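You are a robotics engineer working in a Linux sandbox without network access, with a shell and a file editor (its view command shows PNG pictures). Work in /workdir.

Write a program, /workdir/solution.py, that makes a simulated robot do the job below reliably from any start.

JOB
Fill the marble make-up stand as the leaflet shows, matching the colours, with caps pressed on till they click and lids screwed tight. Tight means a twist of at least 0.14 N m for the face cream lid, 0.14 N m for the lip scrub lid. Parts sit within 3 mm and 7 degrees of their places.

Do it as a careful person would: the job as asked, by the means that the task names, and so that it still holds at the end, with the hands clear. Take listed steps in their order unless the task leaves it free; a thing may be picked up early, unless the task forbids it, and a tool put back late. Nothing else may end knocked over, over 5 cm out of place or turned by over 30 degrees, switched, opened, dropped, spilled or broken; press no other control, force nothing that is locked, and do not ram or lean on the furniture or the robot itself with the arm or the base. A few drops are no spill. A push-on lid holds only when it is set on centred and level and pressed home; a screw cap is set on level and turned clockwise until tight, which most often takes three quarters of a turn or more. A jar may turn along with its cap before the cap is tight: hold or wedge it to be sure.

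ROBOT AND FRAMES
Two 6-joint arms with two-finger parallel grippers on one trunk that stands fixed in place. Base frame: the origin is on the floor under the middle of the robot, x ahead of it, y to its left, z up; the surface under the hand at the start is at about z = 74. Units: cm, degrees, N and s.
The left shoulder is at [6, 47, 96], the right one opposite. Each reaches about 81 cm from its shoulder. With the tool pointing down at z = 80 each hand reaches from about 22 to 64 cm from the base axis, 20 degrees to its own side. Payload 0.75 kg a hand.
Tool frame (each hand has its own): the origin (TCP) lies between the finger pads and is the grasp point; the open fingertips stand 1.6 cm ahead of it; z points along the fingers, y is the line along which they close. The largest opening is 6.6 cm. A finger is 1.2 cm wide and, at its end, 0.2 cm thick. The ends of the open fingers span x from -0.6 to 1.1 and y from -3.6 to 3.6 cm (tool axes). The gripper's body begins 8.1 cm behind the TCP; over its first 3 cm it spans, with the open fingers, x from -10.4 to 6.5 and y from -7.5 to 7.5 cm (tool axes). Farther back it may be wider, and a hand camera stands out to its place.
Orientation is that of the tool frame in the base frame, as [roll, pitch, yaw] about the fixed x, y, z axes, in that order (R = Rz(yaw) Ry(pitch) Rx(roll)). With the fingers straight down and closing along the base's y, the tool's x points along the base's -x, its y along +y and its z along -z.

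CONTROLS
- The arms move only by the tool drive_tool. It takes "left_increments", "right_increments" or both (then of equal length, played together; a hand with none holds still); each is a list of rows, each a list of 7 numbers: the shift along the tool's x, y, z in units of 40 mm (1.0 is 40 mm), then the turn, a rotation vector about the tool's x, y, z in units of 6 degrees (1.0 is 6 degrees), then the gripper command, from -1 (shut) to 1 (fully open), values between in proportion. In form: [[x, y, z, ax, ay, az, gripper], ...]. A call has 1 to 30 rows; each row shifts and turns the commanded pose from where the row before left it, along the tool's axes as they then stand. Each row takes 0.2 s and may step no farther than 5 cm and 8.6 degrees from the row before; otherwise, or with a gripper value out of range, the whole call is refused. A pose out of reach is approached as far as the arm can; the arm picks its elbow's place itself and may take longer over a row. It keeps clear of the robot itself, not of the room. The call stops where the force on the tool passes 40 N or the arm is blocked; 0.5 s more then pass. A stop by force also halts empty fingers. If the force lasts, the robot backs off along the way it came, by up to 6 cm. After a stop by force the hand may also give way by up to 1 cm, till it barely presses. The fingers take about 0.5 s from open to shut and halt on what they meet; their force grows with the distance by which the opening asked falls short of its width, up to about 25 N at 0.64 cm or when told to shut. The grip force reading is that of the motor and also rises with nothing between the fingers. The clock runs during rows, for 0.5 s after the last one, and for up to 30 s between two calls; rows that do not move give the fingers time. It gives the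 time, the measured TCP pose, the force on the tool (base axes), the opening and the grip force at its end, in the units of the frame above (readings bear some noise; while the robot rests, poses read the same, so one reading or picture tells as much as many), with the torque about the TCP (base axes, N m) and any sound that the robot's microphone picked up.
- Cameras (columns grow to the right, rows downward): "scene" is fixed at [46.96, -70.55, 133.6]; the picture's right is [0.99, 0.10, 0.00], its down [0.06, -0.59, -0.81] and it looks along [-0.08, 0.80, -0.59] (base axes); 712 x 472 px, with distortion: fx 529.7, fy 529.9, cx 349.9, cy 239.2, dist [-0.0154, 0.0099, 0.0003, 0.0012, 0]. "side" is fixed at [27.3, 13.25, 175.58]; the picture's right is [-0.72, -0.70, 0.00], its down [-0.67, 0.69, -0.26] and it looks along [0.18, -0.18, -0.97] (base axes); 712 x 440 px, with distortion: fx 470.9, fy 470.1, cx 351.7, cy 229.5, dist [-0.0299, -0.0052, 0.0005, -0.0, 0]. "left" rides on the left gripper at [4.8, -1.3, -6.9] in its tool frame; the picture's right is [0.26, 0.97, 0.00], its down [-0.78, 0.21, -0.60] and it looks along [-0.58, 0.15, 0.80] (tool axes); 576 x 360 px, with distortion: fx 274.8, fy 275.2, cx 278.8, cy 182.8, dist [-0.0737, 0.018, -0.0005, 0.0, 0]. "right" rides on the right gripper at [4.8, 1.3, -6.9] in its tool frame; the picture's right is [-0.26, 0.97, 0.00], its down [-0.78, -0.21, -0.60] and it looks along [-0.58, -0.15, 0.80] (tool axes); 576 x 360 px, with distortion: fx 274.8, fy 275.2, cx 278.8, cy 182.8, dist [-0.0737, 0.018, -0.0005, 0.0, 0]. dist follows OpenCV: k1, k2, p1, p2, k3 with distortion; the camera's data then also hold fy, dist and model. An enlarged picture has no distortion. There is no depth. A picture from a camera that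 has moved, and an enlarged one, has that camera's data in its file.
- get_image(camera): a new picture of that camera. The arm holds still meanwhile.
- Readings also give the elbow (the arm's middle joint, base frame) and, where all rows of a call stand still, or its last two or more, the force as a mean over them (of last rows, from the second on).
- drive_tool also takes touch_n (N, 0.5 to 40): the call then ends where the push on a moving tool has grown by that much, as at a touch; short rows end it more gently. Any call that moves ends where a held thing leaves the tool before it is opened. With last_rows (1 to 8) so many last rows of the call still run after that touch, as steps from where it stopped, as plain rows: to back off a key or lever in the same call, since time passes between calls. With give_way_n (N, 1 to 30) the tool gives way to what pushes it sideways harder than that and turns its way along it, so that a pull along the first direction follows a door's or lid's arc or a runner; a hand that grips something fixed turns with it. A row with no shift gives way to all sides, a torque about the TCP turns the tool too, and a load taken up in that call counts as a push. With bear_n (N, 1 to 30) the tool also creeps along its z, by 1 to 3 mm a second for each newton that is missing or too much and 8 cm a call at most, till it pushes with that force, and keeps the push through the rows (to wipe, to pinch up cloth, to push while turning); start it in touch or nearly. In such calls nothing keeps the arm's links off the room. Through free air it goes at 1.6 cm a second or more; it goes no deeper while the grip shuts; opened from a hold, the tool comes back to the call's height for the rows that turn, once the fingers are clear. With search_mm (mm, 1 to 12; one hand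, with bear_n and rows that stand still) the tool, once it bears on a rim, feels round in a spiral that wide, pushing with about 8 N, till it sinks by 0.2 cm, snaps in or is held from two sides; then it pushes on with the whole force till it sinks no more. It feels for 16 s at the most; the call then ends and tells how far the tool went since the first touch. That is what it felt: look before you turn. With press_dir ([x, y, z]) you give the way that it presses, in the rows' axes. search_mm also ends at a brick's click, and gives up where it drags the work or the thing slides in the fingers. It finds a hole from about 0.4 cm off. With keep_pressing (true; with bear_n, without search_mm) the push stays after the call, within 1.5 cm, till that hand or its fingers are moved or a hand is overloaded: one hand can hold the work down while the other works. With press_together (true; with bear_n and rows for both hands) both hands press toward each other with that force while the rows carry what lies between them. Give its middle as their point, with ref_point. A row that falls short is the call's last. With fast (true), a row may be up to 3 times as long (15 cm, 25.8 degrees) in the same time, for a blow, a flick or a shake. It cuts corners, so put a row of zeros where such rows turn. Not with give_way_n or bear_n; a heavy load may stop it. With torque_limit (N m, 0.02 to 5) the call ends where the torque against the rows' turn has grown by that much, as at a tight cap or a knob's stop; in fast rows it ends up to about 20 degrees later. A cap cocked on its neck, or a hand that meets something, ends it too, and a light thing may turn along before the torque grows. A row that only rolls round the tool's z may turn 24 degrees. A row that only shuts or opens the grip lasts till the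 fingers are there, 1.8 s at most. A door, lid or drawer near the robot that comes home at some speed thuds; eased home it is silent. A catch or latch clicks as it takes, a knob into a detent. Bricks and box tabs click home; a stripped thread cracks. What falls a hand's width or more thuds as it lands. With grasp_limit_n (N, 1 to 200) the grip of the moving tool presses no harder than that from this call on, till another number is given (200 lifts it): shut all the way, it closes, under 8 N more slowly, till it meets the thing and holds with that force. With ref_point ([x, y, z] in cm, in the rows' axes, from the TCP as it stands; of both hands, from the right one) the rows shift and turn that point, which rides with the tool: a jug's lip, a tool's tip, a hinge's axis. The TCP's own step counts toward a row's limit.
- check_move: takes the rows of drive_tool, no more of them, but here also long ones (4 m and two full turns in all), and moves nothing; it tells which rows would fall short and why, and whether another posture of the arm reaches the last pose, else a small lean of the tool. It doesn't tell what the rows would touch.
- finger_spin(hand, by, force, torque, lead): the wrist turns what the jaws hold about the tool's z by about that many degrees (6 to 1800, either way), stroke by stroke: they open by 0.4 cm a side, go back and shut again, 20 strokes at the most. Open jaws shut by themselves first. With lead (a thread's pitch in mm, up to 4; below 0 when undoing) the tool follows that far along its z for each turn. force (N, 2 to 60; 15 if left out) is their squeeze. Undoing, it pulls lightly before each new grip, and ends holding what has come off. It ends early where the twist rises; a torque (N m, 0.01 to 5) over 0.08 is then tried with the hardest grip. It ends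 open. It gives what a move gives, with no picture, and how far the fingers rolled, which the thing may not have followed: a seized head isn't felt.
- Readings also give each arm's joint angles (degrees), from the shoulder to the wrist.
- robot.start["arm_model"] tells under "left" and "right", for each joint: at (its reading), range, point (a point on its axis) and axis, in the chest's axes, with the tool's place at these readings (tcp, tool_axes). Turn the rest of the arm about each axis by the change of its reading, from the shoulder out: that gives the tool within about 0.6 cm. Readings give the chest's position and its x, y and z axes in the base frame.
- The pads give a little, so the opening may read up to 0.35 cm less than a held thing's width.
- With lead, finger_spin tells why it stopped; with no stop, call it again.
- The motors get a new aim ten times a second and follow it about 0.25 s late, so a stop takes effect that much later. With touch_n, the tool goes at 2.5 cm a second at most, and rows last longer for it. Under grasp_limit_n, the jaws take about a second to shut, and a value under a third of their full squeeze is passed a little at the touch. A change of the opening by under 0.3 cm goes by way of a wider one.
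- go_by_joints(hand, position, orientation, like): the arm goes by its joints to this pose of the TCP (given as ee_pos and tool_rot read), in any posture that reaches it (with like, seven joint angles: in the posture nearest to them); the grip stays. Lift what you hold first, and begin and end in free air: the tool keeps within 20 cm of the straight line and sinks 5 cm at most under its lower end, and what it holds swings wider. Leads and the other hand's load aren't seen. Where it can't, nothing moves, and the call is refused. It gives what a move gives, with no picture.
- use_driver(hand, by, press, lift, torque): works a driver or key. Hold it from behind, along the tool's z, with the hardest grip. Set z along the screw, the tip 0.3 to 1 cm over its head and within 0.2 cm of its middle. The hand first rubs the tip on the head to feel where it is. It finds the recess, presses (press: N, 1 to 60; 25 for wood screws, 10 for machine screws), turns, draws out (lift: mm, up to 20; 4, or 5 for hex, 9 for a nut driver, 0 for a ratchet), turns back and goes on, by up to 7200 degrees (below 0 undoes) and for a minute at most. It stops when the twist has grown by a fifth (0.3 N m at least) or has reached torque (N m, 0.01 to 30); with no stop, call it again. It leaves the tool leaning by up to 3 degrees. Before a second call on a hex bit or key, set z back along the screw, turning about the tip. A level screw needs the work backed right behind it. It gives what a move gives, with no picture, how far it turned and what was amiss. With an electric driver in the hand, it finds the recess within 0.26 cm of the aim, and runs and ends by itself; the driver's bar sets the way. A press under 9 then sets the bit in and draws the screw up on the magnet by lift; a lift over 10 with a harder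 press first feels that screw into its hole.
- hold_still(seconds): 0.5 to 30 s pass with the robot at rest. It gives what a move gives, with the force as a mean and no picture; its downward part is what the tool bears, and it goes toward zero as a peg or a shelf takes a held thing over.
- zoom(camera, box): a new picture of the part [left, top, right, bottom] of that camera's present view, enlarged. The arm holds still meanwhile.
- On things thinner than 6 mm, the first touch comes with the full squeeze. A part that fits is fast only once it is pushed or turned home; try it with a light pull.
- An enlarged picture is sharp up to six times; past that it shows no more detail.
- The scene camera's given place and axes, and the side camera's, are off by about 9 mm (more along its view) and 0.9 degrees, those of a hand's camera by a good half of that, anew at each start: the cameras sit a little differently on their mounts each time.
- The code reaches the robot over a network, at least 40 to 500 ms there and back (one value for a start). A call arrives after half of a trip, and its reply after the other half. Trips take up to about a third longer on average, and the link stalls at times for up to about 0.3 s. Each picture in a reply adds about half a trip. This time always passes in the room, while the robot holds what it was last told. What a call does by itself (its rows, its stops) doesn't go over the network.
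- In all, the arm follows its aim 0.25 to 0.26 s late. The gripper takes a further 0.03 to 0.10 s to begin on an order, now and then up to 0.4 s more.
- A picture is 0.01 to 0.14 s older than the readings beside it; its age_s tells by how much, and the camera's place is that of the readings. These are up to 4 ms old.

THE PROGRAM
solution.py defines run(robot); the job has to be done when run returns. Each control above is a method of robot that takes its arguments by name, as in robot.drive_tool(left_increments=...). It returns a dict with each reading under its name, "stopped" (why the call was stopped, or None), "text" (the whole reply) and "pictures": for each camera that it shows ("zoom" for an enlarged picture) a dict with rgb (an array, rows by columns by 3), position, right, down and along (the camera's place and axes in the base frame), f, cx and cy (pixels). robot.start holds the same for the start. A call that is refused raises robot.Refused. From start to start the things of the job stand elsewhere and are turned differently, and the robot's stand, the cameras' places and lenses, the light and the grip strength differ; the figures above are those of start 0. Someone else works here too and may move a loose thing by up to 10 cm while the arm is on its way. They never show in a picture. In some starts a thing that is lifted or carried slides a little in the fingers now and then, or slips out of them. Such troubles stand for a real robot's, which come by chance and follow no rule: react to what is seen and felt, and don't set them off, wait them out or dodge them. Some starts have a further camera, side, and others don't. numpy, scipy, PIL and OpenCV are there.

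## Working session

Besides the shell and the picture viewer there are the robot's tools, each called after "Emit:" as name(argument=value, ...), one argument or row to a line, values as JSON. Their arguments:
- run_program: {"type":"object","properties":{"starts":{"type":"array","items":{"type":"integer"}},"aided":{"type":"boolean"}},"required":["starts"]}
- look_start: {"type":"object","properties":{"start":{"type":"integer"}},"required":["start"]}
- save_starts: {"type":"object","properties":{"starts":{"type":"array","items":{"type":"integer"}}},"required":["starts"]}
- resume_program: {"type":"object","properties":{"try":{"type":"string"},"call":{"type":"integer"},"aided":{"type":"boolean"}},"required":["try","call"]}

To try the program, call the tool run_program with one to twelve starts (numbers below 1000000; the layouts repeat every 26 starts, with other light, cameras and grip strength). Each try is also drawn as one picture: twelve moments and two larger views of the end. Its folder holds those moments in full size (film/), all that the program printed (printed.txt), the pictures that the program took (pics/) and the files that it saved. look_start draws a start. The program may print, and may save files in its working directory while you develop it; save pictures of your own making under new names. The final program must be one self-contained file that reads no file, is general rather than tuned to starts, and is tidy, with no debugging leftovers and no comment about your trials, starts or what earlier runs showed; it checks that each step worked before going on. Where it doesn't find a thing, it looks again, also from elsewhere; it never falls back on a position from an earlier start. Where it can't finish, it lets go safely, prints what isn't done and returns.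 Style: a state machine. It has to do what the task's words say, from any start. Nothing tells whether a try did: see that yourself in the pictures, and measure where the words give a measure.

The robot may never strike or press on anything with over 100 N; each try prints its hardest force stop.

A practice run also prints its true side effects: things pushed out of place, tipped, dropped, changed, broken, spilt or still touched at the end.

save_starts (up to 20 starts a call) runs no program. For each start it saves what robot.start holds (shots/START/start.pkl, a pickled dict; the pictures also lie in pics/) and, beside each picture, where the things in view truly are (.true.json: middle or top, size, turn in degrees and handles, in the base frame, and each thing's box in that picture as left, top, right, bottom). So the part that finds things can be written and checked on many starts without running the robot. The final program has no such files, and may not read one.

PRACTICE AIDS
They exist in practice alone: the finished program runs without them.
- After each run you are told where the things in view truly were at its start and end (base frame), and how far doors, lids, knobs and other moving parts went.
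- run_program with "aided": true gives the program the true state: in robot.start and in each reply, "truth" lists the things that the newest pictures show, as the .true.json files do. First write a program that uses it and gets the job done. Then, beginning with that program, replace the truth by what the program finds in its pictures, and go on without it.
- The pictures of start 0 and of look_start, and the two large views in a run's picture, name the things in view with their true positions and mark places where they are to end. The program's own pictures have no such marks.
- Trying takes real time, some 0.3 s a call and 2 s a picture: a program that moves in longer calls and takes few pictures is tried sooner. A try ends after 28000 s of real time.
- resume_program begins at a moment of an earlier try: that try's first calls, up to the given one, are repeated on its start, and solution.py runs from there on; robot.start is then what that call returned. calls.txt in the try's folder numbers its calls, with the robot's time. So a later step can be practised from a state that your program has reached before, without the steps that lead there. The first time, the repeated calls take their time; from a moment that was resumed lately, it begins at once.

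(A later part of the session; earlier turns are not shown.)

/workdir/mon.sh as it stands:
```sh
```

```bash
cd /workdir && cat src/60_scene.py src/65_sighting.py
```

```text
# ----------------------------------------------------------------- the scene

# Where the fingers take a part: the height of their pads, its width there, how
# far they open for it, and the degrees between the sides they can come from.
Grip = namedtuple("Grip", "height width opening pitch")
# A kind of part: its height, the radius of its foot and of its widest place,
# the height of its foot in the stand or on its base, how far it goes down from
# the first touch to there, and its grips.
Kind = namedtuple("Kind", "height foot radius seat entry grips")
KINDS = {
    "lipstick": Kind(6.3, 1.0, 1.0, 1.5, 1.5, [Grip(4.3, 1.48, 3.0, 10)]),
    "cap": Kind(3.8, 1.0, 1.0, 3.2, 3.1, [Grip(2.7, 2.0, 3.4, 10)]),
    "pot": Kind(3.7, 2.1, 2.85, 1.8, 1.2, [Grip(2.6, 4.2, 5.6, 90)]),
    "lid": Kind(1.5, 1.95, 1.95, 2.9, 0.8, [Grip(1.15, 3.9, 5.2, 10)]),
    "brush": Kind(8.1, 1.1, 1.65, 1.4, 1.6, [Grip(7.3, 3.3, 4.8, 10)]),
}
STEPS = tuple(KINDS)
BASES = {"cap": "lipstick", "lid": "pot"}
LEAFLET_HALF, LEAFLET_LEAN = 21.0, radians(30)
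WORK_AREA = ((22, 85), (-58, 58))
LIKE_ENOUGH = 0.5


class Part:
    def __init__(self, kind, colour):
        self.kind, self.colour = kind, colour
        self.name = "brush" if kind == "brush" else f"{colour} {kind}"
        self.size = KINDS[kind]
        self.whole = self.shape = shape_of(kind, colour)
        self.pose = self.base = None
        self.last = np.array([45.0, 0.0, TABLE_Z])
        self.placed = False
        self.troubles = self.searches = self.parkings = 0

    def middle(self, pose=None):
        return apply(self.pose if pose is None else pose, UP * self.size.height / 2)

    def laid(self, spot, yaw):
        """The pose in which it lies with its middle over a spot."""
        R = rot_z(yaw) @ rot_y(np.pi / 2)
        return frame(R, spot + UP * self.size.foot - R[:, 2] * self.size.height / 2)

    def seen_in(self, view, pose, slimmer=0.0):
        return squeezed(inverse(view.pose) @ pose, slimmer)

    def gloss(self):
        """The sigma of the share by which the part may look too slim."""
        return 0.04 if self.kind in ("lipstick", "cap", "brush") else 0.01

    def sunk(self, depth):
        """What shows of the part when it stands so deep in a hole."""
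        return [piece._replace(points=np.maximum(piece.points, (-9, -9, depth)),
                               edges_above=max(piece.edges_above, depth + 0.01)) for piece in self.whole]


class Scene:
    """What is known of the table: the stand, the leaflet behind it and the parts."""

    def __init__(self):
        self.stand = self.leaflet = self.colours = None
        self.parts = [Part(kind, c) for kind in ("lipstick", "cap") for c in STICK_COLOURS]
        self.parts += [Part(kind, c) for kind in ("pot", "lid") for c in POT_COLOURS]
        self.parts.append(Part("brush", "brown"))
        for part, other in itertools.permutations(self.parts, 2):
            if (other.kind, other.colour) == (BASES.get(part.kind), part.colour):
                part.base = other

    def goal_of(self, part):
        if part.base:
            under = part.base.pose if part.base.placed else self.goal_of(part.base)
            return under @ standing(0, 0, part.size.seat)
        spot = BRUSH_SPOT if part.kind == "brush" else PLACES[self.colours.index(part.colour)].spot
        return self.stand @ standing(*spot, part.size.seat)

    def known(self, *without):
        return [part for part in self.parts if part.pose is not None and part not in without]

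    def note(self, part, pose, placed=False):
        part.pose, part.placed = pose, placed
        if pose is not None:
            part.last = pose[:3, 3]
        part.shape = part.sunk(part.size.entry) if placed and not part.base else part.whole

    def move_stand(self, stand):
        for part in self.parts:
            if part.placed:
                part.pose = stand @ inverse(self.stand) @ part.pose
        self.stand = stand

    def over_stand(self, points, margin=0.0):
        local = apply(inverse(self.stand), points)
        return np.all(np.abs(local[..., :2]) < np.add(STAND_HALF, margin), axis=-1)

    def on_free_table(self, points):
        (x0, x1), (y0, y1) = WORK_AREA
        x, y = points[..., 0], points[..., 1]
        local = apply(inverse(self.leaflet), points)
        behind = (np.abs(local[..., 0]) < LEAFLET_HALF) & (local[..., 1] > 0)
        return (x > x0) & (x < x1) & (y > y0) & (y < y1) & ~behind & ~self.over_stand(points)

    def find_leaflet(self, views):
        """Finds the leaflet's lower edge: table in front of it, paper behind."""
        (x0, x1), (y0, y1) = WORK_AREA
        x, y = np.meshgrid(np.arange(x0, x1 + 10, 0.5), np.arange(y0, y1, 0.5))
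        grid = np.stack([x, y, np.full_like(x, TABLE_Z)], axis=-1)
        paper, count = np.zeros_like(x), np.full_like(x, 0.3)
        for view in views:
            local = apply(inverse(view.pose), grid)
            uv = view.project(local)
            seen = view.inside(uv) * (local[..., 2] > 1) * sample(view.clear, uv)
            paper += seen * (view.share_at("grey", uv) - view.share_at("table", uv))
            count += seen
        paper = np.where(self.over_stand(grid, 3.5), -1, paper / count)
        along = np.linspace(-LEAFLET_HALF, LEAFLET_HALF, 29)
        strips = np.array([[(u, v, 0) for u in along] for v in (0.6, 1.5, -0.6, -1.5)])
        best = (-np.inf, None)
        for yaw in radians(np.arange(-125, -54, 2)):
            points = grid[::2, ::2].reshape(-1, 1, 3) + (strips @ rot_z(yaw).T).reshape(-1, 3)
            values = sample(paper, (points[..., :2] - (x0, y0)) / 0.5).reshape(-1, 2, 2 * len(along)).mean(axis=2)
            scores = values[:, 0] - values[:, 1]
            k = scores.argmax()
            if scores[k] > best[0]:
                best = (scores[k], frame(rot_z(yaw), grid[::2, ::2].reshape(-1, 3)[k]))
        self.leaflet = best[1]

    def find_stand(self, view):
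        """Finds the stand anew, wherever it has been pushed."""
        found, guess = match_labels(view, [[colour] for colour in self.colours])
        if len(found) < 4:
            return False

        def moved(x):
            return guess @ standing(x[0], x[1], 0, x[2])
        item = (view, stand_shape(self.colours), lambda x: inverse(view.pose) @ moved(x), self.bare(view))
        fit = fit_contours([item], [0.5, 0.5, 0.05], (8, 5, 3))
        if fit.share > 0.5:
            self.move_stand(moved(fit.x))
        return fit.share > 0.5

    def bare(self, view, *without):
        """The pixels that show none of the known parts."""
        clear = view.clear
        for part in self.known(*without):
            clear = clear * (1 - view.cover(part.shape, inverse(view.pose) @ part.pose, grow=4))
        return clear

    def clear_for(self, view, part, pose):
        """The pixels in which nothing known can hide the part."""
        clear, eye = view.clear, view.pose[:3, 3]
        distance = norm((part.middle(pose) - eye)[:2])
        for other in self.known(part):
            if norm((other.middle() - eye)[:2]) < distance - 1.5 or (other.base is part and other.placed):
                clear = clear * (1 - view.cover(other.shape, inverse(view.pose) @ other.pose, grow=2))
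        return clear

    def likeness(self, views, part, pose, masks=None):
        """How well the views show a part in a pose; None where they can't tell."""
        masks = masks or [view.clear for view in views]
        marks = np.array([v.likeness(part.shape, part.seen_in(v, pose), mask) for v, mask in zip(views, masks)])
        weights = np.sqrt(marks[:, 1]) * (0.3 + marks[:, 0])
        return float(np.average(marks[:, 0], weights=weights)) if weights.any() else None

    def shown(self, views, part):
        """The likeness of a part in the pose noted for it."""
        return self.likeness(views, part, part.pose, [self.clear_for(v, part, part.pose) for v in views])

    def refine(self, views, part, pose, across, upright=0.08, tipping=1e-4):
        """Fits a part's pose; the sigmas tell how far it may be off."""
        middle = part.middle(pose)

        def moved(x):
            return shifted(turned(pose, rot_vec(x[3:6]), middle), x[:3])
        items = [(v, part.shape, lambda x, v=v: part.seen_in(v, moved(x), x[6]), self.clear_for(v, part, pose))
                 for v in views]
        scale = max(v.f / norm(middle - v.pose[:3, 3]) for v in views)
        reach = int(np.clip(max(across, upright) * scale, 4, 24))
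        sigma = [across, across, upright, tipping, tipping, 0.25, part.gloss()]
        return moved(fit_contours(items, sigma, (reach, reach // 2 + 1, 3)).x)

    def guesses(self, view, part, clear):
        """Poses in which a part may stand behind the patches of its colour."""
        middles, sizes = view.blobs(part.colour, clear)
        height = part.size.height
        shares = {"lipstick": (0.25, 0.5, 0.9), "cap": (0.5, 0.9), "brush": (0.85,)}.get(part.kind, (0.6,))
        yaws = radians([0, 22, 45, 67] if part.kind == "pot" else [0])
        for middle, size in zip(middles, sizes):
            tries = []
            for share in shares:
                (point,), (area,) = view.on_level(middle, TABLE_Z + share * height)
                if self.on_free_table(point) and 0.15 * part.size.foot ** 2 < size * area < 80:
                    tries += [standing(point[0], point[1], TABLE_Z, yaw) for yaw in yaws]
            marks = [self.likeness([view], part, pose) or 0 for pose in tries]
            if tries and max(marks) > 0.3:
                yield max(marks), tries[int(np.argmax(marks))]

    def offers(self, views, parts, masks):
        """The poses in which the views may show these parts, the likeliest first."""
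        offers = []
        for part in parts:
            guesses = [(m, pose, v) for v, mask in zip(views, masks) for m, pose in self.guesses(v, part, mask)]
            tried = []
            for _, pose, view in sorted(guesses, key=lambda guess: -guess[0]):
                if len(tried) < 5 and all(norm(pose[:3, 3] - other) > 1.0 for other in tried):
                    tried.append(pose[:3, 3])
                    pose = self.refine([view], part, pose, 1.0)
                    offers.append((self.likeness(views, part, pose) or 0, part, pose))
        return sorted(offers, key=lambda offer: -offer[0])

    def apart(self, part, pose):
        return all(norm((part.middle(pose) - other.middle())[:2]) > 0.8 * (part.size.foot + other.size.foot)
                   for other in self.known(part))

    def spot(self, views):
        """Looks in the views for the parts whose places aren't known."""
        lost = [part for part in self.parts if part.pose is None]
        DEBUG.keep(self, views)
        for mark, part, pose in self.offers(views, lost, [view.clear for view in views]):
            if mark > LIKE_ENOUGH and part.pose is None and self.apart(part, pose):
                best = [v for v in views if (self.likeness([v], part, pose) or 0) > LIKE_ENOUGH]
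                self.note(part, self.refine(best, part, pose, 0.4))
                DEBUG.found(self, part, mark)

    def update(self, view, *without):
        """Notes loose parts that the view shows in new places, or no longer in their old ones; tells of any."""
        loose = [part for part in self.known(*without) if not part.placed]
        marks = {part: self.shown([view], part) for part in loose}
        gone = [part for part in loose if marks[part] is not None and marks[part] < 0.15]
        for part in gone:
            self.note(part, None)
        unseen = [part for part in loose if marks[part] is None]
        for mark, part, pose in self.offers([view], unseen, [self.bare(view)]):
            if mark > 0.7 and self.apart(part, pose) and norm(pose[:3, 3] - part.pose[:3, 3]) > 2:
                self.note(part, pose)
                gone.append(part)
        DEBUG.updated(view, self, gone, marks)
        return bool(gone)


class Sighting:
    """A held part near its goal, seen by the holding hand's camera and by the other's.

    It measures how the part sits in the fingers, and where the stand and the part's base are."""

    def __init__(self, scene, views, part, held, base):
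        self.scene, self.views, self.part, self.held, self.base = scene, views, part, held, base
        self.tool = views[0].tool
        fingers = finger_shape(views[0].opening)
        for view in views[1:]:
            view.clear = view.clear * (1 - view.cover(fingers, inverse(view.pose) @ self.tool, grow=4))
        self.sigma = [0.15, 0.15, 0.01, 0.4, 0.05, 0.4, 0.02, 0.12, 0.05, 0.05, 0.05, 0.03, 0.03]
        self.sigma += ([0.03] * 3 + [0.0015] * 3 + [part.gloss()] * 2) * len(views)

    def stand(self, x):
        return self.scene.stand @ standing(x[0], x[1], 0, x[2])

    def slipped(self, slip):
        return frame(p=PAD) @ twist(slip) @ frame(p=-PAD) @ self.held

    def base_pose(self, x):
        seat = self.stand(x) @ inverse(self.scene.stand) @ self.base.pose
        return seat @ twist(np.r_[x[9:11], 0, x[11:13], 0])

    def items(self, k):
        """What a view shows: the stand, the held part and its base, if any."""
        scene, view, part, base = self.scene, self.views[k], self.part, self.base
        pose = self.tool @ self.held
        beside = 1 - view.cover(part.shape, inverse(view.pose) @ pose, grow=5)

        def eye(x):
            return twist(x[13 + 8 * k:19 + 8 * k]) @ inverse(view.pose)
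        yield view, stand_shape(scene.colours), lambda x: eye(x) @ self.stand(x), scene.bare(view, part) * beside
        yield (view, part.shape, lambda x: squeezed(eye(x) @ self.tool @ self.slipped(x[3:9]), x[19 + 8 * k]),
               scene.clear_for(view, part, pose))
        if base:
            yield (view, base.shape, lambda x: squeezed(eye(x) @ self.base_pose(x), x[20 + 8 * k]),
                   scene.clear_for(view, base, base.pose) * beside)

    def fit(self):
        """Fits all; tells the share of the outline that agrees for the stand, the part and the base."""
        rows = [list(self.items(k)) for k in range(len(self.views))]
        items = [item for row in rows for item in row]
        self.x = fit_contours(items, self.sigma, (14, 8, 4, 3)).x
        DEBUG.held(self, items)
        return [agreement(column, self.x) for column in zip(*rows)]

    def search(self):
        """Tries out how the part may have slid and tipped between the pads."""
        def mark(slip):
            return self.scene.likeness(self.views, self.part, self.tool @ self.slipped(slip)) or 0
        along = self.held[:3, 2]
        slips = [np.r_[along * slide + np.cross(along, (0, 1, 0)) * aside, 0, radians(tip), 0]
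                 for slide in np.arange(-2.1, 1.3, 0.3) for aside in (-0.4, 0, 0.4) for tip in range(-40, 41, 8)]
        self.held = self.slipped(max(slips, key=mark))
```

```bash
cd /workdir && cat src/70_plan.py
```

```text
# ------------------------------------------------------------------ planning

PAD = np.array([0.3, 0.0, 0.8])     # the middle between the fingertips, in the tool frame
TRAVEL_Z = TABLE_Z + 11.0           # a carried part's foot is lifted this high
LEAST_LIFT = 5.5
PLATFORM_X, PLATFORM_Z = 23.0, 84.0
MOST_TILT = 61                      # degrees between the fingers and the vertical
EASY = 7.0                          # a way that costs less than this is taken at once
RELAY = (37.0, 0.0)                 # both hands reach this spot well


def box_points(xs, ys, zs, spacing):
    axes = [np.linspace(a, b, int((b - a) / spacing) + 2) for a, b in (xs, ys, zs)]
    return np.array(list(itertools.product(*axes)))


def hand_points(arm, opening):
    """Points on the hand, and how much room each of them needs."""
    points = []
    for z in (1.46, 0.8, 0, -1, -2, -3, -4.5, -6, -7.5):
        x0, x1, y0, y1 = (np.interp(-z, [-f[0] for f in FINGER], [f[k] for f in FINGER]) for k in range(1, 5))
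        points += [(x, side * (opening / 2 + y), z) for side in (1, -1)
                   for x, y in ((x0, y0), (x1, y0), (x0, y1), (x1, y1), ((x0 + x1) / 2, y1))]
    camera = -1.3 * arm.sign
    points = np.vstack([points, box_points((-2.2, 2.2), (-7.5, 7.5), (-11, -8.1), 2.3),
                        box_points((3.6, 6.5), (camera - 2.2, camera + 2.2), (-9.5, -6.3), 2.3),
                        box_points((-10.4, -5.5), (-2.4, 2.4), (-14.5, -9.5), 2.6),
                        box_points((-3.5, 3.5), (-3, 3), (-19, -12), 4)])
    return points, np.minimum(0.1 + 0.06 * (1.46 - points[:, 2]), 0.7)


class Obstacles:
    """What the hand must keep off, with the parts as upright cylinders."""

    def __init__(self, scene, *without, foreseen=()):
        self.to_stand, self.to_leaflet = inverse(scene.stand), inverse(scene.leaflet)
        things = [(part, part.pose) for part in scene.known(*without)]
        things += [(part, scene.goal_of(part)) for part in foreseen]
        self.posts = np.array([(0, 0, 0, 0)] + [post for thing in things for post in self.posts_of(*thing)])

    @staticmethod
    def posts_of(part, T):
        size = part.size
        if lean(T) > 20:
            return [(*p[:2], size.radius, p[2] + size.radius)
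                    for p in apply(T, np.outer([0.15, 0.5, 0.85], UP * size.height))]
        if part.kind == "pot":
            corners = apply(T, [(x, y, 2.9) for x in (-1.1, 1.1) for y in (-1.1, 1.1)])
            return [(x, y, 1.3, z) for x, y, z in corners] + [(*T[:2, 3], 1.5, T[2, 3] + size.height)]
        return [(*T[:2, 3], size.radius, T[2, 3] + size.height)]

    def room(self, points, needs):
        """The least room that the points have to spare: above the table and the stand, and from all else."""
        local = apply(self.to_stand, points)
        beside = (np.abs(local[:, :2]) - STAND_HALF).max(axis=1) - 0.25
        floor = np.minimum(local[:, 2], np.maximum(beside, local[:, 2] - STAND_HEIGHT))
        across = norm(points[:, None, :2] - self.posts[:, :2], axis=2) - self.posts[:, 2] - 0.2
        posts = np.maximum(across, points[:, 2:] - self.posts[:, 3] - 0.1).min(axis=1)
        u, v, z = apply(self.to_leaflet, points).T
        leaflet = np.maximum(np.abs(u) - LEAFLET_HALF - 2, z * np.sin(LEAFLET_LEAN) - v * np.cos(LEAFLET_LEAN) - 0.5)
        platform = np.maximum(points[:, 0] - PLATFORM_X, points[:, 2] - PLATFORM_Z)
        return (floor - needs).min(), (np.minimum(posts, np.minimum(leaflet, platform)) - needs).min()


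Hold = namedtuple("Hold", "cost tool")
# One move of a part by one hand: to its goal (halt is None), or to a halt on the way.
Leg = namedtuple("Leg", "cost part arm grip pick put halt")


def grasp(grip, pose, turn, tilt):
    """The tool's pose for holding a part, turned and tilted by degrees against the part's axis."""
    R = pose[:3, :3] @ tool_axes(radians(turn), radians(tilt))
    return frame(R, apply(pose, UP * grip.height) - R @ PAD)


def lowest(part, pose):
    return apply(pose, np.vstack([piece.points for piece in part.whole]))[:, 2].min()


def lifted(arm, part, pose, tool):
    """The tool's pose straight above, at the height for carrying."""
    return arm.within_reach(shifted(tool, UP * max(TRAVEL_Z - lowest(part, pose), LEAST_LIFT)))


def hold_cost(arm, obstacles, hand, tool, leeway=0.0):
    """How awkward a pose of the hand is; None where it can't be had."""
    tilt = 180 - lean(tool)
    if tilt > MOST_TILT + 20 * leeway:
        return None
    q = arm.joints_for(tool)
    margin = joint_margin(q)
    if margin < -5 * leeway:
        return None
    if arm.elbow_at(shifted(tool, UP * LEAST_LIFT)) < (LEAST_ELBOW if leeway else EASY_ELBOW):
        return None
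    floor, room = obstacles.room(apply(tool, hand[0]), hand[1])
    if min(floor, room) < -leeway:
        return None
    camera_on_top = tool[2, 0] > 0.1
    return (4 * np.exp(-room / 0.7) + 2.5 * np.exp(-margin / 15) + (q[3] / 1.2) ** 2 + (q[5] / 2.2) ** 2
            + (tilt / 45) ** 2 + 2 * camera_on_top)


def holds(arms, obstacles, grips, pose):
    """For each arm, grip and tilt against the part's axis, the best way to hold a part in this pose."""
    best = {}
    tilts = [tilt for tilt in range(-175, 181, 5) if abs(abs(tilt) - lean(pose)) <= MOST_TILT]
    for arm, grip in itertools.product(arms, grips):
        hand = hand_points(arm, grip.opening)
        for tilt, turn in itertools.product(tilts, range(0, 360, 180 if lying(pose) else grip.pitch)):
            tool, key = grasp(grip, pose, turn, tilt), (arm, grip, tilt)
            cost = hold_cost(arm, obstacles, hand, tool)
            if cost is not None and (key not in best or cost < best[key].cost):
                best[key] = Hold(cost, tool)
    return best


def best_leg(part, picks, puts, halt=None, further=0.0):
    """The cheapest leg between two poses of a part; further is the cost of the rest of its way."""
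    legs = [Leg(pick.cost + puts[key].cost + further, part, *key[:2], pick.tool, puts[key].tool, halt)
            for key, pick in picks.items() if key in puts]
    return cheapest(legs)


def cheapest(legs):
    return min(filter(None, legs), key=lambda leg: leg.cost, default=None)


def free_spots(scene, part, parking):
    """Spots with room around them: within both hands' reach, or for parking, well away from there."""
    obstacles = Obstacles(scene, part)
    points = np.array([(x, y, TABLE_Z) for x in np.arange(33, 56, 1.5) for y in np.arange(-36, 37, 1.5)])
    room = (norm(points[:, None, :2] - obstacles.posts[:, :2], axis=2) - obstacles.posts[:, 2]).min(axis=1)
    off_stand = (np.abs(apply(obstacles.to_stand, points)[:, :2]) - STAND_HALF).max(axis=1)
    room, away = np.minimum(room, off_stand + 1), norm(points[:, :2] - RELAY, axis=1)
    if parking:
        merit = np.minimum(room, 8) + 0.3 * np.minimum(np.minimum(away, off_stand + 4), 16)
        merit -= 0.03 * norm(points - part.last, axis=1)
    else:
        merit = np.minimum(room, 8) - 0.2 * away
    spots = []
    for k in np.argsort(-merit):
        if len(spots) < 3 and room[k] > 4 and all(norm(points[k] - spot) > 4 for spot in spots):
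            spots.append(points[k])
    return spots


def halts(scene, part, fallen=False, parking=False):
    """Poses for setting a part down. A fallen one may be laid down again, in a better way for standing it up."""
    spots = free_spots(scene, part, parking)
    poses = [standing(*spot, yaw) for spot in spots for yaw in radians([0, 30, 60] if part.kind == "pot" else [0])]
    if fallen:
        poses += [part.laid(spot, yaw) for spot in spots[:2] for yaw in radians(range(0, 360, 30))]
    return poses


def plan(arms, scene, part, parking=False):
    """The first leg of the best way to bring a part to its goal; for parking, that leg ends out of the way."""
    obstacles, grips = Obstacles(scene, part), part.size.grips
    picks = holds(arms, obstacles, grips, part.pose)
    if not picks:
        return None
    puts = holds(arms, Obstacles(scene, part, part.base), grips[:1], scene.goal_of(part))
    direct = None if parking else best_leg(part, picks, puts)
    if direct and direct.cost < EASY:
        return direct
    fallen = lean(part.pose) > 20
    stops = [(halt, holds(arms, obstacles, grips, halt)) for halt in halts(scene, part, fallen, parking)]
    onward = [best_leg(part, ways, puts) for _, ways in stops]

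    def by_halt(start):
        return cheapest(best_leg(part, start, ways, halt, leg.cost + 1)
                        for (halt, ways), leg in zip(stops, onward) if leg)
    for _ in range(3 if fallen else 0):
        onward = [cheapest([leg, by_halt(ways)]) for (_, ways), leg in zip(stops, onward)]
    if parking and not any(onward):
        return cheapest(best_leg(part, picks, ways, halt) for halt, ways in stops)
    return cheapest([direct, by_halt(picks)])


def ease(arms, obstacles, part):
    """The cost of the easiest way to take hold of a part."""
    return min((hold.cost for hold in holds(arms, obstacles, part.size.grips, part.pose).values()), default=np.inf)


def gets_hemmed_in(arms, scene, part):
    """Whether the parts that go into the stand before this one will stand in the way of picking it up."""
    earlier = [other for other in scene.parts if STEPS.index(other.kind) < STEPS.index(part.kind)]
    if all(other.placed for other in earlier) or not scene.over_stand(part.middle(), 14):
        return False
    later = ease(arms, Obstacles(scene, *scene.parts, foreseen=earlier), part)
    return later > EASY and ease(arms, Obstacles(scene, part), part) < min(EASY, later - 2)


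def clearing(arms, scene, part):
    """A leg that parks a loose neighbour which is in the way of a part or of its goal."""
    ends = (part.middle(), scene.goal_of(part)[:3, 3])

    def gap(other):
        return min(norm((other.middle() - end)[:2]) for end in ends)
    near = sorted((other for other in scene.known(part) if not other.placed and gap(other) < 15), key=gap)
    for count in (1, 2):
        for others in itertools.combinations(near[:4], count):
            poses = [other.pose for other in others]
            for other in others:
                other.pose = None
            helps = plan(arms, scene, part)
            for other, pose in zip(others, poses):
                other.pose = pose
            leg = helps and cheapest(plan(arms, scene, other, parking=True) for other in others)
            if leg:
                return leg
    return None


def tool_for(arm, obstacles, part, grip, held, goal, near):
    """A pose of the tool, close to another, that puts the held part at its goal, leaning as little as can be."""
    now = near @ held
    R = align(now[:3, 2], goal[:3, 2]) @ now[:3, :3]
    if part.kind == "pot":
        R = R @ rot_z(wrap(heading(R.T @ goal[:3, 0]), np.pi / 2))
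    hand = hand_points(arm, grip.opening)
    spins = [0] if lying(goal) else range(-180, 180, 90 if part.kind == "pot" else 10)
    for spin, tip in sorted(itertools.product(spins, range(-4, 5)), key=lambda x: abs(x[0]) + 12 * abs(x[1])):
        tool = frame(R @ rot_z(radians(spin)), goal[:3, 3]) @ inverse(held)
        tool = turned(tool, rot_vec(radians(tip) * tool[:3, 1]), goal[:3, 3])
        if hold_cost(arm, obstacles, hand, tool, leeway=0.4) is not None:
            return tool
    return None


def lookout(watcher, scene, busy, target):
    """A pose from which a hand's camera sees a point from the side, on a way clear of the other arm."""
    hand = apply(busy.pose, hand_points(busy, busy.opening)[0])
    column = cKDTree(np.vstack([hand + UP * z for z in (-9, -6, -3, 0, 4)]))
    links = cKDTree(busy.links(busy.q))
    points, needs = hand_points(watcher, WIDEST)
    obstacles = Obstacles(scene)

    def cost(T):
        sight = (apply(T, watcher.mount()[:3, 3]) - target)[:2]
        return 3 * (sight @ (busy.pose[1, 1], -busy.pose[0, 1]) / norm(sight)) ** 2

    def free(q):
        own = apply(watcher.pose_at(q), points)
        return (own[:, 2].min() > TRAVEL_Z + 1 and obstacles.room(own, needs)[1] > 2
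                and min(column.query(own)[0].min(), links.query(own)[0].min() - 4,
                        column.query(watcher.links(q))[0].min() - 4) > 6)
    gazes = [(watcher.gaze(target, swing, tilt, distance), distance / 20 + abs(tilt - 35) / 30 + abs(swing - 10) / 80)
             for swing, tilt, distance in itertools.product(range(-40, 61, 20), (25, 35, 45), (28, 34, 40, 48))]
    for T, _ in sorted(gazes, key=lambda gaze: cost(gaze[0]) + gaze[1]):
        if watcher.margin(T) > 2 and all(map(free, np.linspace(watcher.joints_for(T), watcher.q, 10))):
            return T
    return None


def stroke_for(arm, obstacles, part, pose):
    """The tool's pose at the start of the easiest stroke for screwing a lid on, and the stroke's degrees."""
    grip = part.size.grips[0]
    hand = hand_points(arm, grip.opening)
    upright = frame(p=pose[:3, 3])
    best = (np.inf, None, 0)
    for tilt in range(0, MOST_TILT, 5):
        tools = [grasp(grip, upright, turn, tilt) for turn in range(0, 360, 10)]
        costs = [hold_cost(arm, obstacles, hand, tool) for tool in tools]
        for start, steps in itertools.product(range(36), (3, 6)):
            arc = [costs[start - k] for k in range(steps + 1)]
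            if None not in arc and max(arc) + 6 / steps < best[0]:
                best = (max(arc) + 6 / steps, tools[start], 10 * steps)
    return best[1:]
```

```bash
cd /workdir && cat src/80_job.py
```

```text
# ------------------------------------------------------------------- the job

TABLE_SPOTS = [(37, 4), (38, 26), (52, 27), (66, 22), (58, 41)]
# Swing, tilt and distance of the first look at something, and of the next ones.
OUTLOOKS = [(10, 5, 34), (45, 20, 30), (-30, 20, 30), (20, 35, 38)]
# Where later tries at putting a part in aim, beside its measured place.
ASIDE = [(0, 0), (0, 0), (-0.12, 0), (0.12, 0), (0, 0.12), (0, -0.12), (0, 0)]
# How far a part may stay above its seat when it is let go.
SHORT_OF_SEAT = {"lipstick": 0.7, "pot": 1.05, "lid": 0.45, "brush": 0.7}
CLICK_FORCE = 28.0
# Readings of the wrist's twist in N m: with the lid turning freely it shows the wrist's
# friction, about 0.1; the lid is tight where it is 0.14 above that, and twice that is safe.
LID_SNUG, LID_TIGHT = 0.17, 0.42
MOST_TROUBLES = 8


class State(Enum):
    MEASURE = auto()
    CHOOSE = auto()
    SEARCH = auto()
    PICK = auto()
    CARRY = auto()
    AIM = auto()
    PUT = auto()
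    TIGHTEN = auto()
    RELEASE = auto()
    CHECK = auto()
    RECOVER = auto()
    INSPECT = auto()
    FINISH = auto()


class Job:
    """The state machine: each state has a method of its name that returns the next state."""

    def __init__(self, robot):
        self.arms = [Arm(robot, side) for side in ("left", "right")]
        self.scene = Scene()
        self.part = self.leg = self.held = self.tool = None
        self.watching = False
        self.tries = self.mishaps = self.inspections = 0

    def run(self, errors):
        state = State.MEASURE
        while state:
            try:
                DEBUG.state(self, state)
                state = getattr(self, state.name.lower())()
            except errors as error:
                DEBUG.trouble(error)
                print(f"{state.name.lower()}, {self.part.name if self.part else 'start'}: {error}")
                self.mishaps += 1
                if state is State.FINISH:
                    break
                state = State.RECOVER if self.mishaps < 60 else State.FINISH
        undone = [part.name for part in self.scene.parts if not part.placed]
        print("Not done: " + ", ".join(undone) if undone else "The stand is filled.")

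    # -- helpers

    @property
    def arm(self):
        return self.leg.arm

    @property
    def watcher(self):
        return self.arms[1 - self.arms.index(self.arm)]

    def goal(self):
        return self.scene.goal_of(self.part) if self.leg.halt is None else self.leg.halt

    def entry(self):
        return self.part.size.entry if self.leg.halt is None else 0.0

    def base(self):
        return self.part.base if self.leg.halt is None else None

    def rise(self, arm):
        """Takes a hand straight up out of the way of things."""
        low = apply(arm.pose, hand_points(arm, arm.opening)[0])[:, 2].min()
        if low < TRAVEL_Z:
            arm.slide(arm.within_reach(shifted(arm.pose, UP * (TRAVEL_Z + 1 - low))))

    def rest(self, arm):
        T = frame(tool_axes(0, 0), (32, arm.sign * 46, TABLE_Z + 26))
        if norm(arm.pose[:3, 3] - T[:3, 3]) > 4:
            self.rise(arm)
            arm.travel(T)

    def make_way(self, arm):
        self.rest(self.arms[1 - self.arms.index(arm)])
        self.rise(arm)

    def view_of(self, arm, point, outlook):
        """A picture of the surroundings of a point, in a list; none where the arm can't get there."""
        T = arm.reachable_gaze(np.asarray(point, float), *outlook)
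        if T is None:
            return []
        self.make_way(arm)
        arm.grip = WIDEST
        arm.travel(T)
        return [arm.look()]

    def table_views(self, arm, outlook):
        return [v for x, y in TABLE_SPOTS for v in self.view_of(arm, (x, y * arm.sign, TABLE_Z), outlook)]

    def calibrate(self, arm):
        """Measures an arm's errors against its fingers and the stand; returns the views of the stand."""
        scene = self.scene
        for target, swing in itertools.product(((52, 5), (50, 15), (50, -5), (42, 5)), (25, 0)):
            gauge, views = Gauge(arm), []
            arm.travel(arm.reachable_gaze(np.array([*target, TABLE_Z + STAND_HEIGHT]), swing, 12, 38))
            for width in (2.2, WIDEST):
                arm.open_to(width)
                views.append(arm.look())
            if gauge.add_fingers(views):
                arm.register(views[1])
                if gauge.add_first(views[1], scene.colours):
                    break
        else:
            raise Trouble("the stand isn't to be seen")
        for swing, tilt, distance, roll, aside in MEASURING_VIEWS:
            target = apply(gauge.stand(gauge.x), (-aside * arm.sign, -1, STAND_HEIGHT))
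            T = arm.reachable_gaze(target, swing, tilt, distance, roll)
            if T is not None:
                arm.travel(T)
                gauge.add(arm.look())
        if len(gauge.views) < 6:
            raise Trouble("too few pictures of the stand agree")
        gauge.refit()
        if scene.stand is None:
            scene.stand = gauge.stand(gauge.x)
        arm.base = scene.stand @ inverse(gauge.stand(gauge.x)) @ arm.base
        for view in gauge.views:
            arm.register(view)
        return gauge.views

    def verify(self, view):
        """Makes sure that the part to be picked and its neighbours are where they were; refines its pose."""
        scene, part = self.scene, self.part
        pose = scene.refine([view], part, part.pose, 0.6)
        mark = scene.likeness([view], part, pose, [scene.clear_for(view, part, pose)])
        DEBUG.seen(view, part, pose, mark)
        if mark is not None and mark < 0.4:
            scene.note(part, None)
            raise Trouble("it is no longer there")
        if mark is not None:
            part.pose = pose

    def sight(self):
        """Measures how the part sits in the hand and where it is to go."""
        scene, part, arm, watcher = self.scene, self.part, self.arm, self.watcher
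        if not arm.holds_something():
            raise Trouble("it has slipped out")
        low, high = self.goal()[:3, 3] + UP * self.entry(), apply(arm.pose @ self.held, UP * 2)
        views = [arm.look()]
        if self.watching:
            views.append(watcher.look(watcher.box_around((low + high) / 2, max(7, norm(high - low) / 2 + 3))))
        sighting = Sighting(scene, views, part, self.held, self.base())
        shares = sighting.fit()
        if self.leg.halt is None and (shares[0] or 0) < 0.45 and self.watching:
            if not scene.find_stand(watcher.look()):
                raise Trouble("the stand isn't to be seen")
            shares = sighting.fit()
        if (shares[1] or 0) < 0.55:
            sighting.search()
            shares = sighting.fit()
        if (shares[1] or 0) < 0.3:
            raise Trouble("it can't be made out in the fingers")
        self.held = sighting.slipped(sighting.x[3:9])
        if self.leg.halt is None:
            pose = part.base and sighting.base_pose(sighting.x)
            scene.move_stand(sighting.stand(sighting.x))
            if part.base:
                part.base.pose = pose
        self.tool = self.pose_for_putting(self.tool)

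    def pose_for_putting(self, near):
        obstacles = Obstacles(self.scene, self.part, self.base())
        tool = tool_for(self.arm, obstacles, self.part, self.leg.grip, self.held, self.goal(), near)
        if tool is None:
            raise Trouble("it sits too askew in the fingers")
        return tool

    def seat_of(self, part, views):
        """The pose in which the views show a part in or just over its place, and whether it is seated."""
        scene, goal = self.scene, self.scene.goal_of(part)
        masks = [scene.clear_for(view, part, goal) for view in views]
        poses = [shifted(goal, UP * z) for z in np.arange(0, part.size.entry + 0.2, 0.3)]
        pose = max(poses, key=lambda pose: scene.likeness(views, part, pose, masks) or 0)
        pose = scene.refine(views, part, pose, 0.1, 0.3, 0.05)
        mark = scene.likeness(views, part, pose, masks)
        off = untwist(inverse(goal) @ pose)
        DEBUG.seat(views, part, pose, mark, off)
        if (mark or 0) < 0.45:
            return None, False
        return pose, norm(off[:2]) < 0.3 and off[2] < 0.25 and lean(pose) < 6

    def next_leg(self):
        """The next move: for the earliest step that isn't done, unless something must be moved out of the way first."""
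        arms, scene = self.arms, self.scene
        todo = [part for part in scene.known() if not part.placed and part.troubles < MOST_TROUBLES]
        for part in todo:
            leg = not part.parkings and gets_hemmed_in(arms, scene, part) and plan(arms, scene, part, parking=True)
            if leg:
                part.parkings += 1
                return leg
        for kind in STEPS:
            ready = [part for part in todo if part.kind == kind and (part.base is None or part.base.placed)]
            legs = []
            for part in sorted(ready, key=lambda part: part is not self.part):
                legs.append(plan(arms, scene, part))
                if legs[-1] and legs[-1].cost < EASY + 2:
                    break
            if any(legs):
                return cheapest(legs)
            for part in ready:
                leg = clearing(arms, scene, part)
                if leg and leg.part.parkings < 3:
                    leg.part.parkings += 1
                    return leg
        return None

    # -- states

    def measure(self):
        scene, stand_views, table_views = self.scene, [], []
        for arm in self.arms:
            self.make_way(arm)
            stand_views += self.calibrate(arm)
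            scene.colours = read_labels(stand_views, scene.stand)
            table_views += self.table_views(arm, OUTLOOKS[0])
        scene.find_leaflet(stand_views + table_views)
        scene.spot(table_views)
        return State.CHOOSE

    def choose(self):
        scene = self.scene
        self.leg = self.held = None
        for part in scene.parts:
            if part.pose is None and part.searches < len(OUTLOOKS):
                self.part = part
                return State.SEARCH
        self.leg = self.next_leg()
        if self.leg is None:
            return State.INSPECT
        self.part = self.leg.part
        return State.PICK

    def search(self):
        scene, part = self.scene, self.part
        outlook = OUTLOOKS[part.searches]
        part.searches += 1
        arms = sorted(self.arms, key=lambda arm: -arm.sign * part.last[1])
        scene.spot(self.view_of(arms[0], part.last, outlook))
        for arm in arms:
            if part.pose is None:
                scene.spot(self.table_views(arm, outlook))
        if part.pose is not None:
            part.searches = 0
        return State.CHOOSE

    def pick(self):
        scene, part, arm, grip = self.scene, self.part, self.arm, self.leg.grip
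        planned = part.pose

        def tool():
            change = part.pose @ inverse(planned)
            if part.kind == "pot" or lean(planned) > 20:
                return change @ self.leg.pick
            return shifted(self.leg.pick, part.pose[:3, 3] - planned[:3, 3])
        self.make_way(arm)
        arm.grip = grip.opening
        above = lifted(arm, part, planned, tool())
        arm.travel(arm.within_reach(shifted(above, -3 * above[:3, 2])))
        view = arm.look()
        self.verify(view)
        if scene.update(view, part):
            raise Trouble("things around it have been moved")
        arm.slide(lifted(arm, part, part.pose, tool()))
        top = apply(part.pose, np.vstack([piece.points for piece in part.shape]))[:, 2].max()
        arm.slide(shifted(tool(), UP * (top + 2.3 - apply(tool(), PAD)[2])))
        self.verify(arm.look())
        if not arm.lower(tool(), PAD, 0.05):
            scene.note(part, None)
            raise Trouble("the fingers meet something")
        arm.centre(tool(), PAD, 0.12, -0.1)
        self.verify(arm.look())
        arm.open_to(grip.width + 0.2)
        arm.open_to(0)
        DEBUG.hand(self, "shut")
        self.held = inverse(arm.pose) @ part.pose
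        self.held[1, 3] -= apply(self.held, UP * grip.height)[1]
        scene.note(part, None)
        if not -0.7 < arm.opening - grip.width < 0.3:
            self.held = None
            raise Trouble("the fingers haven't got it")
        arm.slide(lifted(arm, part, arm.pose @ self.held, arm.pose))
        return State.CARRY

    def carry(self):
        arm, goal = self.arm, self.goal()
        self.watching = False
        self.rest(self.watcher)
        self.tool = self.pose_for_putting(self.leg.put)
        arm.travel(lifted(arm, self.part, goal, self.tool))
        post = lookout(self.watcher, self.scene, arm, goal[:3, 3] + UP * (self.entry() + 2))
        if post is not None:
            self.watcher.grip = WIDEST
            self.watcher.travel(post)
            self.watching = True
        self.sight()
        self.tries = 0
        return State.AIM

    def aim(self):
        self.arm.slide(shifted(self.tool, UP * (self.entry() + 2.2)))
        self.sight()
        return State.PUT

    def put(self):
        part, arm, entry, foot = self.part, self.arm, self.entry(), self.held[:3, 3]
        tool = shifted(self.tool, (*ASIDE[self.tries], 0))
        if arm.offset(tool, foot)[2] < entry + 1.2 or norm(arm.offset(tool, foot)[:2]) > 1:
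            arm.slide(shifted(tool, UP * (entry + 2.2)))
        arm.heard = ""
        arm.lower(tool, foot, entry + 0.35)
        if self.leg.halt is None:
            arm.centre(tool, foot, 0.07, entry + 0.1)
        DEBUG.hand(self, "gate")
        arm.lower(tool, foot, entry - 0.3)
        arm.lower(tool, foot, -0.6, slack=0.1)
        short = arm.offset(tool, foot)[2]
        DEBUG.hand(self, "down")
        if self.leg.halt is not None:
            done = short < 0.35
        elif part.kind == "cap":
            while short < 0.6 and arm.push < CLICK_FORCE and not arm.clicked() and arm.offset(tool, foot)[2] > -0.5:
                arm.nudge(tool, foot, 0.3, slack=0.05)
            DEBUG.hand(self, "pressed")
            done = arm.clicked()
        else:
            done = short < SHORT_OF_SEAT[part.kind]
        arm.ease_off()
        if done:
            return State.TIGHTEN if part.kind == "lid" and self.leg.halt is None else State.RELEASE
        self.tries += 1
        if self.tries == len(ASIDE):
            raise Trouble("it doesn't go in")
        arm.slide(shifted(arm.pose, UP * (entry + 3.5 - short)))
        return State.AIM

    def tighten(self):
        part, arm, grip, goal = self.part, self.arm, self.leg.grip, self.goal()
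        start, stroke = stroke_for(arm, Obstacles(self.scene, part, part.base), part, shifted(goal, UP * 0.15))
        if start is None:
            raise Trouble("there is no room for turning it")
        self.rest(self.watcher)
        self.watching = False
        left = next((a for a in (30, 20, 10) if arm.margin(turned(arm.pose, rot_z(radians(-a)), goal[:3, 3])) > 0), 0)
        total = 0
        while arm.roll_torque < LID_TIGHT and total < 1100:
            if left <= 0:
                arm.open_to(grip.opening)
                arm.slide(shifted(arm.pose, UP * 1.2))
                arm.swing(goal[:3, 3], np.degrees(wrap(heading(start[:, 1]) - heading(arm.pose[:, 1]))))
                arm.lower(start, PAD, 0.05)
                arm.centre(start, PAD, 0.08, -0.1)
                arm.open_to(0)
                left = stroke
                if abs(arm.opening - grip.width) > 0.5:
                    raise Trouble("the fingers haven't got it")
            step = min(left, 3 if arm.roll_torque > LID_SNUG else 10)
            arm.swing(goal[:3, 3], -step)
            left, total = left - step, total + step
            DEBUG.turn(self, total)
        if arm.roll_torque < LID_TIGHT:
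            raise Trouble("it doesn't get tight")
        arm.swing(goal[:3, 3], 1.5)
        return State.RELEASE

    def release(self):
        arm, pose = self.arm, self.goal()
        arm.open_to(self.leg.grip.opening)
        self.held = None
        self.scene.note(self.part, pose, placed=self.leg.halt is None)
        arm.slide(lifted(arm, self.part, pose, arm.pose))
        DEBUG.hand(self, "away")
        return State.CHECK if self.leg.halt is None else State.CHOOSE

    def check(self):
        scene, part, watcher = self.scene, self.part, self.watcher
        pose, seated = None, False
        if self.watching:
            pose, seated = self.seat_of(part, [watcher.look(watcher.box_around(part.middle(), 7))])
        if not seated:
            views = [v for arm in self.arms for v in self.view_of(arm, part.middle(), (20, 30, 24))]
            pose, seated = self.seat_of(part, views)
        if not seated:
            scene.note(part, pose)
            raise Trouble("it isn't seated")
        return State.CHOOSE

    def recover(self):
        scene, part = self.scene, self.part
        if scene.leaflet is None:
            return State.MEASURE if self.mishaps < 3 else State.FINISH
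        if part:
            part.troubles += 1
        if self.held is not None and self.arm.holds_something():
            arm = self.arm
            arm.ease_off()
            arm.slide(lifted(arm, part, arm.pose @ self.held, arm.pose))
            for halt in halts(scene, part):
                near = grasp(self.leg.grip, halt, np.degrees(arm.bearing(halt[:3, 3]) - heading(halt[:, 0])), 20)
                self.leg = self.leg._replace(halt=halt, put=near)
                if tool_for(arm, Obstacles(scene, part), part, self.leg.grip, self.held, halt, near) is not None:
                    return State.CARRY
        if self.leg:
            if self.held is not None:
                part.last = self.arm.pose[:3, 3] * (1, 1, 0) + UP * TABLE_Z
            self.arm.open_to(self.leg.grip.opening)
            self.rise(self.arm)
        return State.CHOOSE

    def inspect(self):
        scene = self.scene
        self.part = None
        self.inspections += 1
        middle = apply(scene.stand, UP * STAND_HEIGHT)
        views = [v for arm in self.arms for swing in (0, 35) for v in self.view_of(arm, middle, (swing, 25, 30))]
        amiss = False
        for part in scene.parts:
            mark = scene.shown(views, part) if part.placed else None
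            DEBUG.say("final", part.name, mark)
            if mark is not None and mark < 0.3:
                scene.note(part, None)
                amiss = True
        return State.CHOOSE if amiss and self.inspections < 3 else State.FINISH

    def finish(self):
        for arm in self.arms:
            if arm.grip == 0:
                arm.open_to(arm.opening + 1.2)
        for arm in self.arms:
            self.rest(arm)


def run(robot):
    Job(robot).run((Trouble, robot.Refused, ValueError))
```

```bash
cd /workdir && pkill -f mon.sh; cat an41.py; cat exp/e20.py; cat exp/inject.py; cat exp/head.py; cat dev.py; nproc; free -g
```

```text
from dev import *
def drops(pat='*'):
    for f in sorted(glob.glob(f'/workdir/runs/017_start{pat}/drop*.pkl')):
        vs,sc,d=load(f);p=[p for p in sc.parts if p.name==d['name']][0];t=d['truth'][tname(p)]
        St=d['truth']['marble make-up stand'];off=sc.stand@inverse(standing(*St['centre'][:2],74,radians(St['yaw'])))
        yield f[23:25].strip('/')+'.'+f[-5:-4],vs,sc,p,t,apply(off,t['centre'])
def crop(v,c,r=3.6,size=150,im=None):
    l=apply(inverse(v.pose),c);uv=v.project(l);s=size/(2*r*v.f/l[2])
    M=np.array([[-s,0,size/2+s*uv[0]],[0,-s,size/2+s*uv[1]]])
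    return cv2.warpAffine(np.clip(v.rgb*v.gain*1.3,0,255).astype(np.uint8) if im is None else im,M,(size,size),flags=cv2.INTER_CUBIC)
if __name__=='__main__':
    for kind,out in (('cap','a.png'),('lid','b.png')):
        ims=[]
        for n,vs,sc,p,t,c in drops():
            if p.kind==kind:
                row=[crop(v,c,3.2,130) for v in vs[1:]];row+=[row[0]*0]*(3-len(row))
                cv2.putText(row[0],f"{n} t{t['tilt']}",(2,12),0,.42,(255,255,0));ims+=row
        sheet(ims,out,9)

def next_leg(job):
    if not hasattr(job,'queue'):
        P=job.scene.parts;job.queue=[P[i] for i in RNG.permutation(5)[:3]+5]+[P[12],P[13]]+[P[i] for i in RNG.permutation(5)[:2]]+[P[10+RNG.integers(2)],P[14]]
        job.n=0
    while job.queue:
        p=job.queue[0]
        if p.pose is not None and p.troubles<2:
            leg=plan(job.arms,job.scene,p)
            if leg: return leg
        job.queue.pop(0)
Job.next_leg=next_leg
Job.inspect=lambda job: State.FINISH
_rec=Job.recover
def recover(job):
    p=job.part;was=job.held is not None and not job.arm.holds_something();tcp=job.arm.pose[:3,3] if job.leg else None
    st=_rec(job)
    if was:
        p.searches=99;job.queue.pop(0);job.n+=1
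        arms=sorted(job.arms,key=lambda a:-a.sign*p.last[1])
        DEBUG.T.pop(DEBUG.tname(p),None)
        vs=job.view_of(arms[0],p.last,OUTLOOKS[0]);t=DEBUG.T.get(DEBUG.tname(p))
        print('DROPPED',p.name,'from',tcp,t)
        if t:
            c=np.array(t['centre']);arms=sorted(job.arms,key=lambda a:-a.sign*c[1])
            for arm,o in ((arms[0],(45,35,20)),(arms[0],(-35,30,20)),(arms[1],(10,35,22))):
                vs+=job.view_of(arm,c,o)
            t=DEBUG.T[DEBUG.tname(p)];print('   later',t['centre'],t['tilt'])
        sc=job.scene
        pickle.dump(dict(name=p.name,views=[dict(pic=v.pic,gain=v.gain,pose=v.pose,tool=v.tool,clear=v.clear>.5,opening=v.opening) for v in vs],truth=dict(DEBUG.T),stand=sc.stand,leaflet=sc.leaflet,colours=sc.colours,parts=[(q.pose,q.placed) for q in sc.parts]),open(f'drop{job.n:02d}.pkl','wb'))
    return st
Job.recover=recover
def run(robot):
    global RNG
    RNG=np.random.default_rng(int(abs(robot.start['left_ee_pos'][0])*1000))
    try: _run(Inject(robot,lambda job:True))
    finally: print(' '*2500)

class Inject:
    """debug only: lets the held part go at a random row of a carry"""
    def __init__(s,robot,want): s.robot,s.want,s.left=robot,want,None
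    def __getattr__(s,n): return getattr(s.robot,n)
    def drive_tool(s,**k):
        job=DEBUG.job;(key,rows),=k.items()
        if not(job and job.leg and job.held is not None and key.startswith(job.arm.side) and DEBUG.st in('CARRY',)):
            if DEBUG.st!='CARRY': s.left=None
            return s.robot.drive_tool(**k)
        if s.left is None:
            s.left=10**6
            if s.want(job):
                q=job.arm.joints_for(job.leg.put);n=max(norm(job.leg.put[:3,3]-job.arm.pose[:3,3])/2.2,np.degrees(np.abs(q-job.arm.q).max())/2.6)
                s.left=int(RNG.uniform(0,.9)*n)
        if s.left>=len(rows): s.left-=len(rows);return s.robot.drive_tool(**k)
        g=min(1,2*(job.arm.opening+.7)/6.6-1)
        rows=rows[:s.left]+[r[:6]+[g] for r in rows[s.left:s.left+3]];s.left=10**6
        s.robot.drive_tool(**{key:rows})
        r=dict(s.robot.drive_tool(**{key:[[0.]*6+[-1.]]*6}))
        r['stopped']='stopped in row 1: the held thing left the tool (INJECTED)';return r
import os,sys
print('numpy loaded before:','numpy' in sys.modules,os.environ.get('OMP_NUM_THREADS'),os.environ.get('OPENBLAS_NUM_THREADS'),os.cpu_count())
os.environ['OMP_NUM_THREADS']=os.environ['OPENBLAS_NUM_THREADS']='1'
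import cv2;cv2.setNumThreads(1)
import glob,pickle,time,json,sys
for _f in sorted(glob.glob('/workdir/src/*.py')): exec(compile(open(_f).read(),_f,'exec'))
np.set_printoptions(precision=2,suppress=True,linewidth=170)
def pics(run,tag=None,cam=None):
    return [e for e in pickle.load(open(f'/workdir/runs/{run}/log.pkl','rb'))['log'] if e['kind']=='pic' and (tag is None or e['tag']==tag) and (cam is None or e['cam']==cam)]
def sheet(ims,out='a.png',cols=2,scale=1):
    ims=[cv2.resize(np.clip(i,0,255).astype(np.uint8),None,fx=scale,fy=scale,interpolation=cv2.INTER_AREA if scale<1 else cv2.INTER_CUBIC) for i in ims]
    h=max(i.shape[0] for i in ims);w=max(i.shape[1] for i in ims)
    W=np.zeros((h*((len(ims)+cols-1)//cols),w*cols,3),np.uint8)
    for k,i in enumerate(ims): W[k//cols*h:k//cols*h+i.shape[0],k%cols*w:k%cols*w+i.shape[1]]=i
    cv2.imwrite('/workdir/pics/'+out,W[...,::-1])
def rpy(a): return Rotation.from_euler('xyz',a,degrees=True).as_matrix()
def true_pose(e,name):
    t=[t for t in e['truth'] if t['name']==name or (name=='stand' and 'stand' in t['name'])][0]
    return standing(t['centre'][0],t['centre'][1],t['foot_top_z'][0],radians(t['yaw']))
def draw(v,shape,T,im=None,col=(0,255,0)):
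    im=np.clip(v.rgb*v.gain*1.3,0,255).astype(np.uint8).copy() if im is None else im
    for p in shape:
        P=apply(T,p.points)
        if P[:,2].min()<.5: continue
        uv,h=v.outline(P); cv2.polylines(im,[np.round(uv[h]*16).astype(np.int32)],True,col,1,cv2.LINE_AA,4)
    return im
def load_views(run,tag=None):
    log,TR=pickle.load(open(f'/workdir/runs/{run}/log.pkl','rb'))[:2];out=[]
    for e in log:
        if tag and not tag(e['tag']): continue
        v=View(e['pic'],e['gain']);v.pose,v.tool,v.opening,v.tag,v.side,v.truth=e['pose'],e['tool'],e['opening'],e['tag'],e['side'],e['truth']
        v.clear=1-v.cover(finger_shape(v.opening),inverse(e['mount']),grow=int(v.f/90)).astype(np.float32);out.append(v)
    return out,TR
def tp(T,name):
    t=[t for t in T if t['name']==name][0];return standing(t['centre'][0],t['centre'][1],t['foot_top_z'][0],radians(t['yaw']))
def kc(name):
    w=name.split()
    if 'brush' in name: return 'brush','black'
    if w[-1] in('pot','lid'): return w[-1],'teal' if w[0]=='face' else 'yellow'
    return w[-1],w[0]
PAL=dict(table=(60,80,140),grey=(200,200,200),black=(0,0,0),teal=(0,200,180),purple=(140,0,200),pink=(255,150,200),red=(255,0,0),orange=(255,140,0),brown=(110,60,20),yellow=(255,255,0))
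def classes(v): return sum(v.maps[k][...,None].astype(np.float32)*np.array(c) for k,c in PAL.items())*(.5+.5*v.clear[...,None])
PAL['dim']=(110,110,110)
def tname(p):
    pre={'teal':'face cream','yellow':'lip scrub'}
    return 'powder brush' if p.kind=='brush' else f'{pre[p.colour]} {p.kind}' if p.colour in pre else f'{p.colour} lipstick'+(' cap' if p.kind=='cap' else '')

class _D:
    def __getattr__(s,n): return lambda *a,**k: None
DEBUG=_D()
def load(path):
    d=pickle.load(open(path,'rb'));vs=[]
    for e in d['views']:
        v=View(e['pic'],e['gain']);v.pose,v.tool,v.opening,v.clear=e['pose'],e['tool'],e['opening'],e['clear'].astype(np.uint8);vs.append(v)
    sc=Scene();sc.stand,sc.leaflet,sc.colours=d['stand'],d['leaflet'],d['colours']
    for p,(pose,placed) in zip(sc.parts,d['parts']): sc.note(p,pose,placed)
    return vs,sc,d
2
               total        used        free      shared  buff/cache   available
Mem:               3           0           3           0           0           3
Swap:              0           0           0
```

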